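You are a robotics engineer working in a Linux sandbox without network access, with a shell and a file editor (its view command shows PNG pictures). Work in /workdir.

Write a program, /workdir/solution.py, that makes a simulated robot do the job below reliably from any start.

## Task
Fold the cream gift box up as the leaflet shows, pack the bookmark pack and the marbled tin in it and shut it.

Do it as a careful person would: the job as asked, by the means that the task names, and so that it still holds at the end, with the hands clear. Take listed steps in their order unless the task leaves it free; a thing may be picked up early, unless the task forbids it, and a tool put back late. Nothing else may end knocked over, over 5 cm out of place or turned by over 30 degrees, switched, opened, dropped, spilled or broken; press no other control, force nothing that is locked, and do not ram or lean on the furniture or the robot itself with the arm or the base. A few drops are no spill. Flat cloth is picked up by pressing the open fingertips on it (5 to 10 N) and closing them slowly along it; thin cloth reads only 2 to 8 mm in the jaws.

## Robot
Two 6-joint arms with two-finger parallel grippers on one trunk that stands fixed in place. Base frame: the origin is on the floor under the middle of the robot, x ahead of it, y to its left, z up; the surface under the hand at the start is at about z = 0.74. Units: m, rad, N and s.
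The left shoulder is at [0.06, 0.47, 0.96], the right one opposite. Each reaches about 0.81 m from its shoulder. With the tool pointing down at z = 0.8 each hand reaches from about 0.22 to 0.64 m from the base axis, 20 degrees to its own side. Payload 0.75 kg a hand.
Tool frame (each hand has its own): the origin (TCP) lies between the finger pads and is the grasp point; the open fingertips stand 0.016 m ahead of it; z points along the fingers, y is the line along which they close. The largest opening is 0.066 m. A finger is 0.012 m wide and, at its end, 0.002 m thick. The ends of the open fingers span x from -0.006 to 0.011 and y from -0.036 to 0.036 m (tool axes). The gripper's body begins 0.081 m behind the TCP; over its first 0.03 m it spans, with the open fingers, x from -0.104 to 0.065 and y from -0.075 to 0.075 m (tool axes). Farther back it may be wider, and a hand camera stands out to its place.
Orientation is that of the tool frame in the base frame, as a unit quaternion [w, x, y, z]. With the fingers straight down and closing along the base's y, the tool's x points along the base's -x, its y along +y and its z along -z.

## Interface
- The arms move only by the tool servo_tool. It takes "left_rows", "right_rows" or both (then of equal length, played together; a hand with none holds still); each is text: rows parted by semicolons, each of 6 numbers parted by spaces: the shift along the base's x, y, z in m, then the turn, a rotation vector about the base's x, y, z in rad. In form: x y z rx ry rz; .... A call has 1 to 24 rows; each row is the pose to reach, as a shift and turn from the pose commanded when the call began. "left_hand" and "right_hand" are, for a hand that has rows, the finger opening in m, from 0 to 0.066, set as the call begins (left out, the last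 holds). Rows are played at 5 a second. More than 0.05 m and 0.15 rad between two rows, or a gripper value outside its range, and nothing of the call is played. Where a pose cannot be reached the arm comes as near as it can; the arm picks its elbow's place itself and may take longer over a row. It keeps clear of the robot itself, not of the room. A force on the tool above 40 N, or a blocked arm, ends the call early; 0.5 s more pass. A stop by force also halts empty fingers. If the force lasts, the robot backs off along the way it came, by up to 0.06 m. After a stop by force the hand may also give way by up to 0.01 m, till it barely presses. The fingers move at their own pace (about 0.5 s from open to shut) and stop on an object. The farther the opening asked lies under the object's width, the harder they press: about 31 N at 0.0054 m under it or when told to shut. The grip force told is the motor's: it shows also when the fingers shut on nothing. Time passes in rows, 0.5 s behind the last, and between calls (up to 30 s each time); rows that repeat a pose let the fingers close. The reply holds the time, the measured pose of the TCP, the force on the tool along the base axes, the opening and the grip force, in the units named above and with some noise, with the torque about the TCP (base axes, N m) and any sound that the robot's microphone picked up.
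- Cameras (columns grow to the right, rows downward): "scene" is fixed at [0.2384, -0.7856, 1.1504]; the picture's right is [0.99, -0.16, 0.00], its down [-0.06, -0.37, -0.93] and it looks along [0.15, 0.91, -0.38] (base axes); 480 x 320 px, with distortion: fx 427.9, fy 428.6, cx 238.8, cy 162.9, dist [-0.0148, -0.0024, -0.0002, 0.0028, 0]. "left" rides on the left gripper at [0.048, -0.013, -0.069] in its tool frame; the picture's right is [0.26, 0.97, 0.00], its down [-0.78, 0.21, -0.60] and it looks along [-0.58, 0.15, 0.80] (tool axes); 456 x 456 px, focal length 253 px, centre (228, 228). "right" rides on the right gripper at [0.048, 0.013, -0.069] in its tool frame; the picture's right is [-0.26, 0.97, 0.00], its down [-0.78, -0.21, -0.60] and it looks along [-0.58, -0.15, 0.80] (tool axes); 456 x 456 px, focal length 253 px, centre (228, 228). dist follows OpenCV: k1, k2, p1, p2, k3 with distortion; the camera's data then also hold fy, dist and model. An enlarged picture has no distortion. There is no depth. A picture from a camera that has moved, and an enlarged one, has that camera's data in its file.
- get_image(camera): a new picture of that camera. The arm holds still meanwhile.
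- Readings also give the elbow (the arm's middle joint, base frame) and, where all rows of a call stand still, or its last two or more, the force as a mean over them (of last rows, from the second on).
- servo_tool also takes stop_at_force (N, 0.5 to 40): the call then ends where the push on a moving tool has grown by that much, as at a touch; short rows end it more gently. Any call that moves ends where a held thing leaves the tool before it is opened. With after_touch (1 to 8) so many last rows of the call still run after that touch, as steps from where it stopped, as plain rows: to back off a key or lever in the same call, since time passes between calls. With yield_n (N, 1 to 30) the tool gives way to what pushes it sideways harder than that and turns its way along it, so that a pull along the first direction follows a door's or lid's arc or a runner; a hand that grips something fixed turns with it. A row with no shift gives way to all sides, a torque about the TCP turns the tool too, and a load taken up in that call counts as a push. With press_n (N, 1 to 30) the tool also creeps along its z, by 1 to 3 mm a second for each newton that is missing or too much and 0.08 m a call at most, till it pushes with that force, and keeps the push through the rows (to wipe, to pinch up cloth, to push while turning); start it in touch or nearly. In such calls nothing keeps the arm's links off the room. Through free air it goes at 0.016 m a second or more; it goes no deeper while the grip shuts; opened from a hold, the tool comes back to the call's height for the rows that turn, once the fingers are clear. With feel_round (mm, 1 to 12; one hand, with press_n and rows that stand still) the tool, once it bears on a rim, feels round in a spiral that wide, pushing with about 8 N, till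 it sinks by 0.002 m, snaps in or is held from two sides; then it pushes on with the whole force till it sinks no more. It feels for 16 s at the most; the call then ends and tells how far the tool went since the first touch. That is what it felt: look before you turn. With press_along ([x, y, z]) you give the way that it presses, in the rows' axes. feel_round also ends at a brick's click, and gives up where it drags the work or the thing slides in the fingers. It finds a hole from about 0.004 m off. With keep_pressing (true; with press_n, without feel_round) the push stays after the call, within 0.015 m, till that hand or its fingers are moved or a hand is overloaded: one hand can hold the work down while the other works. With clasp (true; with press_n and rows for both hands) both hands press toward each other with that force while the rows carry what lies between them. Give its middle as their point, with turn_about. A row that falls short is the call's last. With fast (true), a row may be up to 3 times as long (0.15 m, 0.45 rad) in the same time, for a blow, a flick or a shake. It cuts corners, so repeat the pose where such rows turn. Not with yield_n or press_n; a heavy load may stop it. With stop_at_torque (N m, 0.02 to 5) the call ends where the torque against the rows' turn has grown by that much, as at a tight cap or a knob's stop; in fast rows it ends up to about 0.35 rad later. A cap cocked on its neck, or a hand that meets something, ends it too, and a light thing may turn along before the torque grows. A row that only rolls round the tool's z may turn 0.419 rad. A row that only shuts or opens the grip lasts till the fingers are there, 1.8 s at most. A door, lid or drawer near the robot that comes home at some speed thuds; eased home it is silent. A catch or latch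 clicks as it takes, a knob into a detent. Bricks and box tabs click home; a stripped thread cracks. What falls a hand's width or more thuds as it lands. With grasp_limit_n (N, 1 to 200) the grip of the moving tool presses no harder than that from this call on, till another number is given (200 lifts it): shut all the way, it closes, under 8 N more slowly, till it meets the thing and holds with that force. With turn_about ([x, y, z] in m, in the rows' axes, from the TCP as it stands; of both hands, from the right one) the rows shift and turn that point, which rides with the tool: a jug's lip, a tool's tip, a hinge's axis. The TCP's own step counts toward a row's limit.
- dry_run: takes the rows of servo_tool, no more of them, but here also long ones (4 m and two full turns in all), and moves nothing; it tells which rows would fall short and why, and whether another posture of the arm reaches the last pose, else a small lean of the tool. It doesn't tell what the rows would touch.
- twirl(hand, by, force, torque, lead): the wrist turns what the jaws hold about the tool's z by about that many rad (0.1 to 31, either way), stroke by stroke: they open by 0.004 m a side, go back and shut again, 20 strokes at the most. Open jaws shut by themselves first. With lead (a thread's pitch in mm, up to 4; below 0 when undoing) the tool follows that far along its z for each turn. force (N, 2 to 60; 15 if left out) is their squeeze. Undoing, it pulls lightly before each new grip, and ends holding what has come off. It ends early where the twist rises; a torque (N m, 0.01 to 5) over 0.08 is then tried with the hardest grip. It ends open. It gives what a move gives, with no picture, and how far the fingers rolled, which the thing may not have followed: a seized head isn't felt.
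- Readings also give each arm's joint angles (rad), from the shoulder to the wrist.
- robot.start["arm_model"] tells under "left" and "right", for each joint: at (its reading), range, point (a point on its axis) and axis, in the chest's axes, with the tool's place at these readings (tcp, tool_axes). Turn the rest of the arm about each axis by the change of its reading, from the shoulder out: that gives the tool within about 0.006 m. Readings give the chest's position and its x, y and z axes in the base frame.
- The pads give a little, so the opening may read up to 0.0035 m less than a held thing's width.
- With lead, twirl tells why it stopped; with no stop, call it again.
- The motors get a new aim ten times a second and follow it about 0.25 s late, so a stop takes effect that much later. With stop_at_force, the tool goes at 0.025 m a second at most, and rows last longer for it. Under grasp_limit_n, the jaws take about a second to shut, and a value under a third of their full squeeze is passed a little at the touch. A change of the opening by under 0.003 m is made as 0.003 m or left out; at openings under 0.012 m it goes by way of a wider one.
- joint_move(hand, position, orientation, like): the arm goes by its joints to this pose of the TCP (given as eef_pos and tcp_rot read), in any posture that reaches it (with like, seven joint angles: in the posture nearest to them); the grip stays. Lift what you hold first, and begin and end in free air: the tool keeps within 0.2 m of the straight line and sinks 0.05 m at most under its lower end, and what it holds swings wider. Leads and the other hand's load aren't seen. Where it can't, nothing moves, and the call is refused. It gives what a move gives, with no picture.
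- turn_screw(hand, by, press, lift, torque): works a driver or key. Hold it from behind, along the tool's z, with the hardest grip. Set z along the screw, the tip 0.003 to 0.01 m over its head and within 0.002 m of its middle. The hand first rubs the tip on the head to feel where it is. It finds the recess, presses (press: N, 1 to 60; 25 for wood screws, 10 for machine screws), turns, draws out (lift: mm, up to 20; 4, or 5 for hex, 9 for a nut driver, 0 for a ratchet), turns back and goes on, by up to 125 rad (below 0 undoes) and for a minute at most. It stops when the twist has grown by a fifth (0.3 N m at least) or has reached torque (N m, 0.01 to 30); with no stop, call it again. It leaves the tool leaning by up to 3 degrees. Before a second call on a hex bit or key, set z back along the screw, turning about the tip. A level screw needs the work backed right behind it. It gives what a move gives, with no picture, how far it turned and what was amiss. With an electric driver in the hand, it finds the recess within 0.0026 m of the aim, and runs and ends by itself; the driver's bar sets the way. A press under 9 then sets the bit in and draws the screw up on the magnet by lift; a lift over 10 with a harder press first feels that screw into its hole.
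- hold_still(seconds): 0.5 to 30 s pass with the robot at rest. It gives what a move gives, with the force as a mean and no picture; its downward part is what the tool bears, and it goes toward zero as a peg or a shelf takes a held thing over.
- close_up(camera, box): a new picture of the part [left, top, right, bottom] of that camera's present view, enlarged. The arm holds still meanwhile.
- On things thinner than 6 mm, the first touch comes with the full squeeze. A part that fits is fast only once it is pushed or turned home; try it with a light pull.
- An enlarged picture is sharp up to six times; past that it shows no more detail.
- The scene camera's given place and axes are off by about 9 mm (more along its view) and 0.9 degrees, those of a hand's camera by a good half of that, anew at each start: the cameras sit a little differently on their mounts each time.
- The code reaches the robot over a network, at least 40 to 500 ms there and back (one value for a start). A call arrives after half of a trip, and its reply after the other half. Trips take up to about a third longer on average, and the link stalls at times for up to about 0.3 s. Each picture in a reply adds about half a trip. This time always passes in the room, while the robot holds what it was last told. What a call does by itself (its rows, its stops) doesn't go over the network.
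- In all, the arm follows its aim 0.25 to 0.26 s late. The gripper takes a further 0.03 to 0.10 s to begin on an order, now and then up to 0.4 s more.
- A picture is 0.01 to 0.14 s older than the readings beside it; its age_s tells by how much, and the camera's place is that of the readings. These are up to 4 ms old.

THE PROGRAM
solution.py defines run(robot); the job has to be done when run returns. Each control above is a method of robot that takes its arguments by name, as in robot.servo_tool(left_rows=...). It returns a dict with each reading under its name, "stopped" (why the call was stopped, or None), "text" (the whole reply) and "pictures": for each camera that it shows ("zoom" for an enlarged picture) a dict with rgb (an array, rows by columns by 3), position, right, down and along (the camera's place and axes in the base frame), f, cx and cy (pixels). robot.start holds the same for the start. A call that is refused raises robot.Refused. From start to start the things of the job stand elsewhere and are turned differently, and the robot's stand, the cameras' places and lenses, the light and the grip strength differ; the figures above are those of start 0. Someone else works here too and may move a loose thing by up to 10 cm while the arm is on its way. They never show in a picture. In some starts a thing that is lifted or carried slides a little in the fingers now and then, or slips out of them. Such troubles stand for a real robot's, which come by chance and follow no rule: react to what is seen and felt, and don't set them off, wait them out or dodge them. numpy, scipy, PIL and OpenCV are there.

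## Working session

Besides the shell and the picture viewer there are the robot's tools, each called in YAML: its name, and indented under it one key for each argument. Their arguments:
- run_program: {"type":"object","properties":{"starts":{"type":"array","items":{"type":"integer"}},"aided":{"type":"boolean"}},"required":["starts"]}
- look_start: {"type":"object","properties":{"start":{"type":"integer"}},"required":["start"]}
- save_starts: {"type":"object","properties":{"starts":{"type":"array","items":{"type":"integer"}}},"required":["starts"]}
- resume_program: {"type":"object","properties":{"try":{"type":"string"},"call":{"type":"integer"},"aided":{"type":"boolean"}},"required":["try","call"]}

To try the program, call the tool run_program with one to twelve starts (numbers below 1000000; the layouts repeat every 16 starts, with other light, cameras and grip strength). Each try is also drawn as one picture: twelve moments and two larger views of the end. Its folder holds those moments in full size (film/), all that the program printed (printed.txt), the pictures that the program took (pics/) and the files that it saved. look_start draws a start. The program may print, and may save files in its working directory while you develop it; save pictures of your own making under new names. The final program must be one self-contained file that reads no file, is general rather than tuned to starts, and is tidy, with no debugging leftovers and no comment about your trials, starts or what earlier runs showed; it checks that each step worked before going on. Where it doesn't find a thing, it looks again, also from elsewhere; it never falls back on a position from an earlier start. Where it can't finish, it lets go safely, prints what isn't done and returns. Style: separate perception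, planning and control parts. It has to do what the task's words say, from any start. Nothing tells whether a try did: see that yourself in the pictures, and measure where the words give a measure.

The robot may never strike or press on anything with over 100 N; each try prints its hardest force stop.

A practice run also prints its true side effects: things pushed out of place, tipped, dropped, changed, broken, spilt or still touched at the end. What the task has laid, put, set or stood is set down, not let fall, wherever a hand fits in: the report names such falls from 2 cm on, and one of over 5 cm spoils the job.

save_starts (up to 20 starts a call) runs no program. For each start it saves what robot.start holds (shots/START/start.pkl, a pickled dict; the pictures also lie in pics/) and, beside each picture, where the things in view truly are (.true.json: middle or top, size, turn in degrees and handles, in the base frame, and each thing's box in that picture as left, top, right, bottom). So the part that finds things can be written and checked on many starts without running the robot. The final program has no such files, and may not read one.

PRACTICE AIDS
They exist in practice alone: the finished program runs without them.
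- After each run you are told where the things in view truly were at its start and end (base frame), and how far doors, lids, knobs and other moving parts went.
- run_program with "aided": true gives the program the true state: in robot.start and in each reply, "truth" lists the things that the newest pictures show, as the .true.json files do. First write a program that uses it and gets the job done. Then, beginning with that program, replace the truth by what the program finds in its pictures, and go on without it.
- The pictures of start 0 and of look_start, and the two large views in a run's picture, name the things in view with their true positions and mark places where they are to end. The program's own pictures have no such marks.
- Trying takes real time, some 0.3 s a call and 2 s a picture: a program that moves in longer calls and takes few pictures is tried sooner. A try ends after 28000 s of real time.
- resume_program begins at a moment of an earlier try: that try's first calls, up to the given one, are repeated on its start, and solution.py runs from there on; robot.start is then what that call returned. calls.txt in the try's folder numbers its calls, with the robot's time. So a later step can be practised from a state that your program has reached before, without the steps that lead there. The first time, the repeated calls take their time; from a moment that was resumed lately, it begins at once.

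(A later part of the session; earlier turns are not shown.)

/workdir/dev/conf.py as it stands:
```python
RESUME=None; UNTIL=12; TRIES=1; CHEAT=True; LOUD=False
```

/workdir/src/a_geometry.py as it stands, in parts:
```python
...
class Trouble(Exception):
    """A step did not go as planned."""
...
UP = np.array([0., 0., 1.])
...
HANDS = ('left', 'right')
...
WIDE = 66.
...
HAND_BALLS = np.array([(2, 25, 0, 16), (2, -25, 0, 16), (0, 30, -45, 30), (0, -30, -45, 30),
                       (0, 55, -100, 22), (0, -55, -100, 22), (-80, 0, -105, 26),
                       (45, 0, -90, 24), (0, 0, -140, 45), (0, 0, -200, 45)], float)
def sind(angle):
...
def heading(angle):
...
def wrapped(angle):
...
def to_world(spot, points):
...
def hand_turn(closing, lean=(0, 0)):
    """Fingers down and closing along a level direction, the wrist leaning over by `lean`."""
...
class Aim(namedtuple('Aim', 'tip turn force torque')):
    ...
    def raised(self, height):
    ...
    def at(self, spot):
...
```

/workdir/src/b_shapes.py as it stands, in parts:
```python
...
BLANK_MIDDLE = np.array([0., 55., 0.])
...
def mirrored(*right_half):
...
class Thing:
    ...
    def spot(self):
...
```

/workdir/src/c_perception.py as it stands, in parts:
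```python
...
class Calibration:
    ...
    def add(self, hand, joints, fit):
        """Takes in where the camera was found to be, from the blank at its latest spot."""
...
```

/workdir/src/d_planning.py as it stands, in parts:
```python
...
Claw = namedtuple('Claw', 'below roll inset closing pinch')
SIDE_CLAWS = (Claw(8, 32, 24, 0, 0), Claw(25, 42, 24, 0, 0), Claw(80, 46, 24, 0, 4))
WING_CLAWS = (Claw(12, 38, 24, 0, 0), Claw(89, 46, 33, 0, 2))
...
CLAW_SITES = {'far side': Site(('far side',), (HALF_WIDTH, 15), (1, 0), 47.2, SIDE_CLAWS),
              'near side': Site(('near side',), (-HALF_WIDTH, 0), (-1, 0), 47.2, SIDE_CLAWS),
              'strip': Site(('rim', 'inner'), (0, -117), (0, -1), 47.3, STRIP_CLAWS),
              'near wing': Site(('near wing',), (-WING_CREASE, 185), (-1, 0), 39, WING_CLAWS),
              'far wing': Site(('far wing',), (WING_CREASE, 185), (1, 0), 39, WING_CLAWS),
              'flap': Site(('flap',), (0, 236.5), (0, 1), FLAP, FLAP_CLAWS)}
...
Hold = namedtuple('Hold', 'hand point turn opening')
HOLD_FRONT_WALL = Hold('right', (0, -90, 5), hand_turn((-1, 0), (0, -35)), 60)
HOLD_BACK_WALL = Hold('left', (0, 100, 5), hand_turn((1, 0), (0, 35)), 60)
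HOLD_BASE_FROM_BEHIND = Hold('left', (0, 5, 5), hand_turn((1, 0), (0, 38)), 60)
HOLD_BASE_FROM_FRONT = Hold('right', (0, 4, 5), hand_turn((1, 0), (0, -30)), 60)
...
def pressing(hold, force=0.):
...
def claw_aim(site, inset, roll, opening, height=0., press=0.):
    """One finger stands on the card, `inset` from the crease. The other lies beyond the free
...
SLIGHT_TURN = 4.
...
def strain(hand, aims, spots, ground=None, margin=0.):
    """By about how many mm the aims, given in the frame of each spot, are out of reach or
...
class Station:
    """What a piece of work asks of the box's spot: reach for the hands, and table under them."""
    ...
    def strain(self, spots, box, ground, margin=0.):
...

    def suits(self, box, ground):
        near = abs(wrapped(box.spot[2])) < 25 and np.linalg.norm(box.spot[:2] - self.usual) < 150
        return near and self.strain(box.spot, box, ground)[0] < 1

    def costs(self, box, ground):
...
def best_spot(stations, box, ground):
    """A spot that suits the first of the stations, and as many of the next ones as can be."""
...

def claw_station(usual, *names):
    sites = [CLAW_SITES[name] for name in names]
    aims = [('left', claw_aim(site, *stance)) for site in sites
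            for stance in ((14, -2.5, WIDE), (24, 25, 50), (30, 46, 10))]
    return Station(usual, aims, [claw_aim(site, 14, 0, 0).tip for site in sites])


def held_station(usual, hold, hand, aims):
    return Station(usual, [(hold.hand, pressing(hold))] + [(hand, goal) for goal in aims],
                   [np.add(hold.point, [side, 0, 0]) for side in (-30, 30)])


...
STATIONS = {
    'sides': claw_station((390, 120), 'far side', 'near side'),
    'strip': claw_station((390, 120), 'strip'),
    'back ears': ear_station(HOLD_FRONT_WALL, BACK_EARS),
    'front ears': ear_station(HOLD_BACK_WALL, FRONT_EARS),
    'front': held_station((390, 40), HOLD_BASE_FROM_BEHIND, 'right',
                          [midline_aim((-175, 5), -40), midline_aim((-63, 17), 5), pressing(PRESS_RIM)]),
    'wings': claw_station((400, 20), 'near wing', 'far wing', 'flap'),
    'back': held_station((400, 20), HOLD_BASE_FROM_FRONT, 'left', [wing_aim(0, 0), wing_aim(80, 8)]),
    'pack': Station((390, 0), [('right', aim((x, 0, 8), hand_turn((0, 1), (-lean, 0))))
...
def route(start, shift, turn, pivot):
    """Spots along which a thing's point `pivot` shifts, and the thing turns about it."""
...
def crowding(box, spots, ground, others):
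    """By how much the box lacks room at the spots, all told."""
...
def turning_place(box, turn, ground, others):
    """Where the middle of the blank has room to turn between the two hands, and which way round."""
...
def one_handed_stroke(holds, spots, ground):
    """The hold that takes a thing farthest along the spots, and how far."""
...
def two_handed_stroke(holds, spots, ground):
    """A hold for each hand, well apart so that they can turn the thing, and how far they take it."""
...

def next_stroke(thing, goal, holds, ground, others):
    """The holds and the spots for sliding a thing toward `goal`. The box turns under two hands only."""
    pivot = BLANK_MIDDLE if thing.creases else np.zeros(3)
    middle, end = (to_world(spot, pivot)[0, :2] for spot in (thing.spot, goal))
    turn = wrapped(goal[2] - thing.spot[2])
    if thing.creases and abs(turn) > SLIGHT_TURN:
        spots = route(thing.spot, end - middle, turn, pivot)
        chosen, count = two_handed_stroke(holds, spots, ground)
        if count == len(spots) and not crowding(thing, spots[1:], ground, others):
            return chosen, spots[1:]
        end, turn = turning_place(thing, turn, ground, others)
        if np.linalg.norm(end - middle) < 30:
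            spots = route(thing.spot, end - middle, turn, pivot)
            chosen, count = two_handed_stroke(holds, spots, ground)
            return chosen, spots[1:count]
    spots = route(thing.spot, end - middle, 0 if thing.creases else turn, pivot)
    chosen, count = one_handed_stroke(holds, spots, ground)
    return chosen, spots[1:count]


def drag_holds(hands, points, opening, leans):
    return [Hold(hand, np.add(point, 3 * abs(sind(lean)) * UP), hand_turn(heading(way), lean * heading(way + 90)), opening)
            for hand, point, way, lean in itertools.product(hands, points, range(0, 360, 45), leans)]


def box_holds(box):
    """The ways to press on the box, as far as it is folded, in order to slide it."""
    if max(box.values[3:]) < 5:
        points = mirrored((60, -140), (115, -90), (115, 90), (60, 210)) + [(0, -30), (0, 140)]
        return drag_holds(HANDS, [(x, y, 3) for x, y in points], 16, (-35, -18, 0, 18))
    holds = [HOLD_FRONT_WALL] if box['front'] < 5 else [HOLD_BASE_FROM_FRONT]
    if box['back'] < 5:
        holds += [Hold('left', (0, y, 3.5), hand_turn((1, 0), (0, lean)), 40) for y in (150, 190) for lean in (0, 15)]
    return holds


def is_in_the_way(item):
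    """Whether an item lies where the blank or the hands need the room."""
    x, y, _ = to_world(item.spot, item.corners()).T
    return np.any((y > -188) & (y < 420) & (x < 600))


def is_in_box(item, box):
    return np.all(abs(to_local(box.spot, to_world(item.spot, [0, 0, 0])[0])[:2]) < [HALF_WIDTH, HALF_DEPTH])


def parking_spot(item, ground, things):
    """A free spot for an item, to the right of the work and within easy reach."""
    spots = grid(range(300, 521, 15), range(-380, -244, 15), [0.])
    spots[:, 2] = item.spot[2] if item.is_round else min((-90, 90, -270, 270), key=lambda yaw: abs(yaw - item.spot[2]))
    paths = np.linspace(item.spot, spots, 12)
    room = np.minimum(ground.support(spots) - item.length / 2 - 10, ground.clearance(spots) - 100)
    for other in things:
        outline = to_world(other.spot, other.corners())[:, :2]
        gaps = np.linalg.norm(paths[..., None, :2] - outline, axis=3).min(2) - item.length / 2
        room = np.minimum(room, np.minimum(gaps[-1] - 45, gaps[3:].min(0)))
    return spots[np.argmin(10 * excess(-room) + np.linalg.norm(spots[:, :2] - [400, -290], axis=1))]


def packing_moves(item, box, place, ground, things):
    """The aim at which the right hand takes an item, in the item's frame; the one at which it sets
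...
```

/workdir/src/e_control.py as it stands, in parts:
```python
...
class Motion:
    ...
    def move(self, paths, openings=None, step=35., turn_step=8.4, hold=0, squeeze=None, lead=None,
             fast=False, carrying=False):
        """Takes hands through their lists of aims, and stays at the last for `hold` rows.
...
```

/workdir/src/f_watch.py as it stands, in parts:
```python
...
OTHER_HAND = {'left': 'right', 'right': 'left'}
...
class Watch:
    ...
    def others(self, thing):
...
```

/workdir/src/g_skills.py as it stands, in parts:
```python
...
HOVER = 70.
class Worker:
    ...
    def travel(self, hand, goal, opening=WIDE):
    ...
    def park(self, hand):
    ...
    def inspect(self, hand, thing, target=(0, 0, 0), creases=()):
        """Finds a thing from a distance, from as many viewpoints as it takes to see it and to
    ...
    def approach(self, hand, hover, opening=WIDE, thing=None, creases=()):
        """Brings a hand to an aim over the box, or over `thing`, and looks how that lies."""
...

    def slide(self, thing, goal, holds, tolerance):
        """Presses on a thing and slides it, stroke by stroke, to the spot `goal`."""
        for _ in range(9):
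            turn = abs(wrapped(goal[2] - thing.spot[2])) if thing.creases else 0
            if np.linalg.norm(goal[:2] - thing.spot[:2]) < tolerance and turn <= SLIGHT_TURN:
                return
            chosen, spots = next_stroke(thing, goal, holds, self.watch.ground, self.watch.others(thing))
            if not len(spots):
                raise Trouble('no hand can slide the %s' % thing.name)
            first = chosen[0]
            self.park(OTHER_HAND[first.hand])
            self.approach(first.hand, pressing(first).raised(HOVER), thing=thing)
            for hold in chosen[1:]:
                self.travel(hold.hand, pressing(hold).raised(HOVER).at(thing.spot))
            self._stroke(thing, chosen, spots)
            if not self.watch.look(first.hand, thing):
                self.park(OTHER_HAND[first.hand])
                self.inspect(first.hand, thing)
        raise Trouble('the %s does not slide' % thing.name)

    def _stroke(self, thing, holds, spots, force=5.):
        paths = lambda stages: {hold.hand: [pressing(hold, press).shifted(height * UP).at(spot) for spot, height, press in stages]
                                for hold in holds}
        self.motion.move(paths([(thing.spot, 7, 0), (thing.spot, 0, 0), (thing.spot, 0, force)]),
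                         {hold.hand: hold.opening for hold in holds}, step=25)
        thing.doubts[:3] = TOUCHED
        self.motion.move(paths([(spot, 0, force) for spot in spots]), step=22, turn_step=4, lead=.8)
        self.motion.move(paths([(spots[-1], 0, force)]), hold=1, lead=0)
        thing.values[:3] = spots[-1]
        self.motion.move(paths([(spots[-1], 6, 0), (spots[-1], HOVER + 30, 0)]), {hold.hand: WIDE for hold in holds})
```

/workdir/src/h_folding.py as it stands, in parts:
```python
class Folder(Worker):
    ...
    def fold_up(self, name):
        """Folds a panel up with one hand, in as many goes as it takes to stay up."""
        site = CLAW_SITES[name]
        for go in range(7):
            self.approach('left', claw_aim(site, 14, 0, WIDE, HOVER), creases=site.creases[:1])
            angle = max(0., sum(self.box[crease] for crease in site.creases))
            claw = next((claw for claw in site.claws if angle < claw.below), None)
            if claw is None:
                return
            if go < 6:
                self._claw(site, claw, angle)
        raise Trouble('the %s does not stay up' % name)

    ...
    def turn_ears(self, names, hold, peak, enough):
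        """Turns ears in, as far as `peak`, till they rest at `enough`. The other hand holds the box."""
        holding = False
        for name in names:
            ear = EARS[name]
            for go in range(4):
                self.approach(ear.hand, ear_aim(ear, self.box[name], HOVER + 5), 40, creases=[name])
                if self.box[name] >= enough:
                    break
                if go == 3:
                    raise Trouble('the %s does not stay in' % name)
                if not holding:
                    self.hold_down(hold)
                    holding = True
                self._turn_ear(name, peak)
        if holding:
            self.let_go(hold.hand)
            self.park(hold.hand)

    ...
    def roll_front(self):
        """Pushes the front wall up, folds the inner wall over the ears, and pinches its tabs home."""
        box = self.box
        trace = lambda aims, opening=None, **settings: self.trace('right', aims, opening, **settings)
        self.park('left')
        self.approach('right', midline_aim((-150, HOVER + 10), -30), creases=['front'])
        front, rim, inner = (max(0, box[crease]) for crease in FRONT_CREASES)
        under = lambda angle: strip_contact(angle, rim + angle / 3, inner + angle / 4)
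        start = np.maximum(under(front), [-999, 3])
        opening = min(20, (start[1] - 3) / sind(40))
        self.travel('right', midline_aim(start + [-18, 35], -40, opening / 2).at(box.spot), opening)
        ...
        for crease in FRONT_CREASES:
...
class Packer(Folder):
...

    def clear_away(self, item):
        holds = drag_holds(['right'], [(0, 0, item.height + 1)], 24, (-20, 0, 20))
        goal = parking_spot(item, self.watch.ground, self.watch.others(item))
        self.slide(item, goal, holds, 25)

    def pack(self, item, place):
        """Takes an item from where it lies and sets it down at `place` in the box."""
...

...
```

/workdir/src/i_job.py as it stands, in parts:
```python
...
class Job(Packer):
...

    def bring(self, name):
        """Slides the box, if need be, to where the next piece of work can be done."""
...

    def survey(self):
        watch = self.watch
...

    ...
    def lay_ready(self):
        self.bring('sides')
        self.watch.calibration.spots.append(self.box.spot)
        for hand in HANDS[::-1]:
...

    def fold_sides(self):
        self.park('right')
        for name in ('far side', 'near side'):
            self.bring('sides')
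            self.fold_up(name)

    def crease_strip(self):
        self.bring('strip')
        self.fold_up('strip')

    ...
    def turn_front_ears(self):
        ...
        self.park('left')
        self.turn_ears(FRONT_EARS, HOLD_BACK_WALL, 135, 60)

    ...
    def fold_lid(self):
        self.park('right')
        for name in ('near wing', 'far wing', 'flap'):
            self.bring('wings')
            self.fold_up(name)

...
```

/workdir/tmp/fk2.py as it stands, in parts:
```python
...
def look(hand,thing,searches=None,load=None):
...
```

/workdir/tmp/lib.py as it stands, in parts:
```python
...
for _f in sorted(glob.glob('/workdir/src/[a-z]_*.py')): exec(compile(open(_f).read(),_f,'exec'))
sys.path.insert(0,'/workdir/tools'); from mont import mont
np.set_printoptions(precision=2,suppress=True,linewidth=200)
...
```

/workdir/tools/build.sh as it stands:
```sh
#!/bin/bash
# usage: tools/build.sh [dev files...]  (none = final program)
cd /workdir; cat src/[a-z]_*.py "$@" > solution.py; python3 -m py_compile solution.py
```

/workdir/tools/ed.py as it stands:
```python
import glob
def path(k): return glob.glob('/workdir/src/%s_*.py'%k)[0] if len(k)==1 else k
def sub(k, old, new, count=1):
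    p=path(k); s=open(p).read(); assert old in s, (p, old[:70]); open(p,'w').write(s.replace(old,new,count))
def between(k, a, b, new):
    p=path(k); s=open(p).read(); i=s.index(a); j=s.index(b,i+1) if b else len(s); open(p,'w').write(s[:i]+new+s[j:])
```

```bash
cd /workdir; cat > tmp/p1.py <<'EOF'
import sys; sys.path.insert(0,'/workdir/tools')
from ed import *
sub('a',"(0, 55, -100, 22), (0, -55, -100, 22)","(0, 62, -100, 27), (0, -62, -100, 27)")
sub('d',"SIDE_CLAWS = (Claw(8, 32, 24, 0, 0), Claw(25, 42, 24, 0, 0), Claw(80, 46, 24, 0, 4))",
 "SIDE_CLAWS = (Claw(8, 32, 24, 0, 0), Claw(25, 42, 24, 0, 0), Claw(50, 46, 24, 0, 0), Claw(85, 46, 36, 0, 3))")
sub('d',"""Hold('right', (0, -90, 5), hand_turn((-1, 0), (0, -35)), 60)""","""Hold('right', (0, -104, 5), hand_turn((-1, 0), (0, -42)), 60)""")
sub('d',"""Hold('left', (0, 100, 5), hand_turn((1, 0), (0, 35)), 60)""","""Hold('left', (0, 106, 5), hand_turn((1, 0), (0, 40)), 60)""")
sub('d',"""    def suits(self, box, ground):
        near = abs(wrapped(box.spot[2])) < 25 and np.linalg.norm(box.spot[:2] - self.usual) < 150
        return near and self.strain(box.spot, box, ground)[0] < 1
""","""    def suits(self, box, ground, margin=0.):
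        near = abs(wrapped(box.spot[2])) < 25 and np.linalg.norm(box.spot[:2] - self.usual) < 150
        return near and self.strain(box.spot, box, ground, margin)[0] < 1
""")
sub('d',"""for stance in ((14, -2.5, WIDE), (24, 25, 50), (30, 46, 10))]""","""for stance in ((14, -2.5, WIDE), (24, 25, 50), (site.claws[-1].inset, site.claws[-1].roll, 25))]""")
sub('d',"""    'sides': claw_station((390, 120), 'far side', 'near side'),
""","""    'near side': claw_station((395, 120), 'near side'),
    'far side': claw_station((405, 120), 'far side'),
""")
sub('d',"""    'wings': claw_station((400, 20), 'near wing', 'far wing', 'flap'),
""","""    'near wing': claw_station((400, 20), 'near wing'),
    'far wing': claw_station((400, 20), 'far wing'),
    'flap': claw_station((400, 20), 'flap'),
""")
between('d',"def claw_station(","def held_station(",'''def claw_station(usual, name):
    site = CLAW_SITES[name]
    stances = (14, -2.5, WIDE), (24, 25, 50), (site.claws[-1].inset, site.claws[-1].roll, 25)
    return Station(usual, [('left', claw_aim(site, *stance)) for stance in stances], [claw_aim(site, 14, 0, 0).tip])


''')
between('d',"def next_stroke(","def is_in_the_way(",'''def drag_holds(hands, points, opening, leans):
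    return [Hold(hand, np.add(point, 3 * abs(sind(lean)) * UP), hand_turn(heading(way), lean * heading(way + 90)), opening)
            for hand, point, way, lean in itertools.product(hands, points, range(0, 360, 45), leans)]


def turning_holds(box):
    """The ways for two hands to press on the box, as far as it is folded."""
    if max(box.values[3:]) < 5:
        points = mirrored((60, -140), (115, -90), (115, 90), (60, 210)) + [(0, -30), (0, 140)]
        return drag_holds(HANDS, [(x, y, 3) for x, y in points], 16, (-35, -18, 0, 18))
    holds = [HOLD_FRONT_WALL] if box['front'] < 5 else [HOLD_BASE_FROM_FRONT]
    return holds + [Hold('left', (0, y, 3.5), hand_turn((1, 0), (0, lean)), 40)
                    for y in (150, 190) for lean in (0, 15) if box['back'] < 5]


def shifting_holds(box):
    """The ways for one hand to press on the box: near its middle, else it would swing round."""
    if max(box.values[3:]) < 5:
        return drag_holds(HANDS, [(0, 50, 3)], 60, (-35, -18, 0, 18))
    return drag_holds(HANDS, [(0, 15, 3)], 44, (-12, 0, 12))


def box_stroke(box, goal, ground, others):
    """The holds and the spots for sliding the box toward `goal`. It turns under two hands only."""
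    middle, end = (to_world(spot, BLANK_MIDDLE)[0, :2] for spot in (box.spot, goal))
    turn = wrapped(goal[2] - box.spot[2])
    if abs(turn) > SLIGHT_TURN:
        spots = route(box.spot, end - middle, turn, BLANK_MIDDLE)
        holds, count = two_handed_stroke(turning_holds(box), spots, ground)
        if count == len(spots) and (abs(turn) < 20 or not crowding(box, spots[1:], ground, others)):
            return holds, spots[1:]
        place, turn = turning_place(box, turn, ground, others)
        if np.linalg.norm(place - middle) > 30:
            end = place
        else:
            spots = route(box.spot, place - middle, turn, BLANK_MIDDLE)
            holds, count = two_handed_stroke(turning_holds(box), spots, ground)
            if count > 1:
                return holds, spots[1:count]
    spots = route(box.spot, end - middle, 0, BLANK_MIDDLE)
    holds, count = one_handed_stroke(shifting_holds(box), spots, ground)
    return holds, spots[1:count]


def item_stroke(item, goal, ground):
    spots = route(item.spot, goal[:2] - item.spot[:2], wrapped(goal[2] - item.spot[2]), np.zeros(3))
    holds, count = one_handed_stroke(drag_holds(['right'], [(0, 0, item.height + 1)], 24, (-20, 0, 20)), spots, ground)
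    return holds, spots[1:count]


''')
between('g',"    def slide(self","    def _stroke(",'''    def slide(self, thing, next_stroke, has_arrived):
        """Presses on a thing and slides it, stroke by stroke."""
        for _ in range(9):
            if has_arrived():
                return
            holds, spots = next_stroke()
            if not len(spots):
                raise Trouble('no hand can slide the %s' % thing.name)
            first = holds[0]
            self.park(OTHER_HAND[first.hand])
            self.approach(first.hand, pressing(first).raised(HOVER), thing=thing)
            for hold in holds[1:]:
                self.travel(hold.hand, pressing(hold).raised(HOVER).at(thing.spot))
            self._stroke(thing, holds, spots)
            if not self.watch.look(first.hand, thing):
                self.park(OTHER_HAND[first.hand])
                self.inspect(first.hand, thing)
            for hold in holds[1:]:
                self.park(hold.hand)
        raise Trouble('the %s does not slide' % thing.name)

    def bring(self, name):
        """Slides the box, if need be, to where the next piece of work can be done."""
        box, ground = self.box, self.watch.ground
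        stations = list(STATIONS.values())[list(STATIONS).index(name):]
        if stations[0].suits(box, ground):
            return
        goal = best_spot(stations[:5], box, ground)
        at_goal = lambda: np.linalg.norm(goal[:2] - box.spot[:2]) < 8 and abs(wrapped(goal[2] - box.spot[2])) <= SLIGHT_TURN
        self.slide(box, lambda: box_stroke(box, goal, ground, self.watch.others(box)),
                   lambda: at_goal() or stations[0].suits(box, ground, 4))

''')
sub('g',"""        self.motion.move(paths([(spots[-1], 6, 0), (spots[-1], HOVER + 30, 0)]), {hold.hand: WIDE for hold in holds})
""","""        self.motion.move(paths([(spots[-1], 0, 0), (spots[-1], 12, 0)]))
        self.motion.move(paths([(spots[-1], HOVER + 30, 0)]), {hold.hand: WIDE for hold in holds})
""")
between('h',"    def clear_away(","    def pack(",'''    def clear_away(self, item):
        goal = parking_spot(item, self.watch.ground, self.watch.others(item))
        self.slide(item, lambda: item_stroke(item, goal, self.watch.ground),
                   lambda: np.linalg.norm(goal[:2] - item.spot[:2]) < 25)

''')
between('i',"    def bring(self","    def survey(","")
sub('i',"self.bring('sides')\n        self.watch","self.bring('near side')\n        self.watch")
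sub('i',"""        self.park('right')
        for name in ('far side', 'near side'):
            self.bring('sides')
            self.fold_up(name)
""","""        for name in ('near side', 'far side'):
            self.fold_up(name)
""")
sub('i',"""        self.bring('strip')
""","")
sub('i',"""        self.park('right')
        for name in ('near wing', 'far wing', 'flap'):
            self.bring('wings')
""","""        for name in ('near wing', 'far wing', 'flap'):
""")
sub('h',"""        site = CLAW_SITES[name]
        for go in range(7):
""","""        site = CLAW_SITES[name]
        self.bring(name)
        self.park('right')
        for go in range(7):
""")
sub('h',"""        holding = False
        for name in names:
""","""        holding = False
        self.park(hold.hand)
        for name in names:
""")
sub('i',"""        self.park('left')
        self.turn_ears(FRONT""","""        self.turn_ears(FRONT""")
EOF
python3 tmp/p1.py; tools/build.sh dev/h1.py; (python3 tmp/fk2.py 12 > tmp/o12.txt 2>&1 &  python3 tmp/fk2.py 10 > tmp/o10.txt 2>&1; wait); cut -c1-220 tmp/o12.txt tmp/o10.txt
```

```text
14
True True True True True True True True True True True [ 296.53 -258.13   18.52] 4.128661394119263
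True [ 393.43 -250.08   -3.11] 0.22977542877197266
[386.47  29.63   2.03]
make room t=0 n=0 cpu 0.0 [386.47  29.63   2.03]
   stroke box [('left', array([ 0.  , 50.  ,  3.93]), array([ 0.2, -0.2, -1. ]))] [386.47  29.63   2.03] [391.95 140.03   2.03]
lay the blank ready t=48 n=26 cpu 0.6 [391.95 140.03   2.03]
fold the sides up t=142 n=94 cpu 0.2 [391.95 140.03   2.03]
crease the inner wall t=154 n=103 cpu 0.0 [391.95 140.03   2.03]
turn the back ears in t=200 n=129 cpu 0.1 [391.95 140.03   2.03]
   stroke box [('left', array([ 0.  , 15.  ,  3.62]), array([ 0.1, -0.1, -1. ]))] [391.95 140.03   2.03] [391.95  10.03   2.03]
turn the front ears in t=258 n=164 cpu 0.5 [391.95  10.03   2.03]
lock the front wall t=301 n=193 cpu 0.1 [391.95  10.03   2.03]
fold the wings and the flap up t=380 n=251 cpu 0.2 [391.95  10.03   2.03]
raise the back wall t=408 n=269 cpu 0.1 [391.95  10.03   2.03]
pack the box t=450 n=297 cpu 0.6 [391.95  10.03   2.03]
shut the box t=485 n=321 cpu 0.1 [391.95  10.03   2.03]
14
True True True True True True True True True True True [ 589.96 -313.21   52.45] 3.931917428970337
True [ 615.13 -212.82    2.49] 0.22001981735229492
[498.22 130.8  163.89]
make room t=0 n=0 cpu 0.0 [498.22 130.8  163.89]
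   stroke box [('left', array([ 0.  , 50.  ,  3.93]), array([-0.2,  0.2, -1. ]))] [498.22 130.8  163.89] [475.26  82.84 163.89]
   stroke box [('left', array([115.  , -90.  ,   4.72]), array([-0. , -0.6, -0.8])), ('right', array([-115.  ,   90.  ,    4.72]), array([-0.4, -0.4, -0.8]))] [475.26  82.84 163.89] [513.53  17.36  76.72]
   stroke box [('left', array([  0., 140.,   3.]), array([ 0.,  0., -1.])), ('right', array([-115.  ,  -90.  ,    3.93]), array([ 0.2, -0.2, -1. ]))] [513.53  17.36  76.72] [448.5  -24.59   6.97]
   stroke box [('left', array([-60., 210.,   3.]), array([ 0.,  0., -1.])), ('right', array([ -60.  , -140.  ,    3.93]), array([ 0.2,  0.2, -1. ]))] [448.5  -24.59   6.97] [430. 170.  -0.]
lay the blank ready t=105 n=60 cpu 2.5 [430. 170.  -0.]
fold the sides up t=199 n=128 cpu 0.2 [430. 170.  -0.]
crease the inner wall t=211 n=137 cpu 0.0 [430. 170.  -0.]
   stroke box [('left', array([ 0.  , 15.  ,  3.62]), array([ 0.1, -0.1, -1. ]))] [430. 170.  -0.] [440. -25.  -0.]
   stroke box [('left', (0, 190, 3.5), array([ 0.,  0., -1.])), ('right', (0, -104, 5), array([ 0. ,  0.7, -0.7]))] [440. -25.  -0.] [430.45 -24.16 -10.  ]
   stroke box [('left', array([ 0.  , 15.  ,  3.62]), array([ 0.1, -0.1, -1. ]))] [430.45 -24.16 -10.  ] [390.  20. -10.]
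turn the back ears in t=292 n=188 cpu 0.8 [390.  20. -10.]
turn the front ears in t=341 n=216 cpu 0.1 [390.  20. -10.]
lock the front wall t=384 n=245 cpu 0.1 [390.  20. -10.]
fold the wings and the flap up t=463 n=303 cpu 0.2 [390.  20. -10.]
raise the back wall t=491 n=321 cpu 0.1 [390.  20. -10.]
   stroke box [('left', array([ 0.  , 15.  ,  3.62]), array([ 0.1, -0.1, -1. ]))] [390.  20. -10.] [430.45 -24.16 -10.  ]
pack the box t=547 n=358 cpu 0.8 [430.45 -24.16 -10.  ]
shut the box t=582 n=382 cpu 0.1 [430.45 -24.16 -10.  ]
```

```bash
cd /workdir; cat > tmp/p1.py <<'EOF'
import sys; sys.path.insert(0,'/workdir/tools')
from ed import *
sub('d',"""        spots = route(box.spot, end - middle, turn, BLANK_MIDDLE)
        holds, count = two_handed_stroke(turning_holds(box), spots, ground)
        if count == len(spots) and (abs(turn) < 20 or not crowding(box, spots[1:], ground, others)):
            return holds, spots[1:]
""","""        for place in (end, (end + middle) / 2, middle):
            spots = route(box.spot, place - middle, turn, BLANK_MIDDLE)
            holds, count = two_handed_stroke(turning_holds(box), spots, ground)
            if count == len(spots) and (abs(turn) < 20 or not crowding(box, spots[1:], ground, others)):
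                return holds, spots[1:]
""")
EOF
python3 tmp/p1.py; tools/build.sh dev/h1.py; cat dev/conf.py
```

```text
RESUME=None; UNTIL=12; TRIES=1; CHEAT=True; LOUD=False
```

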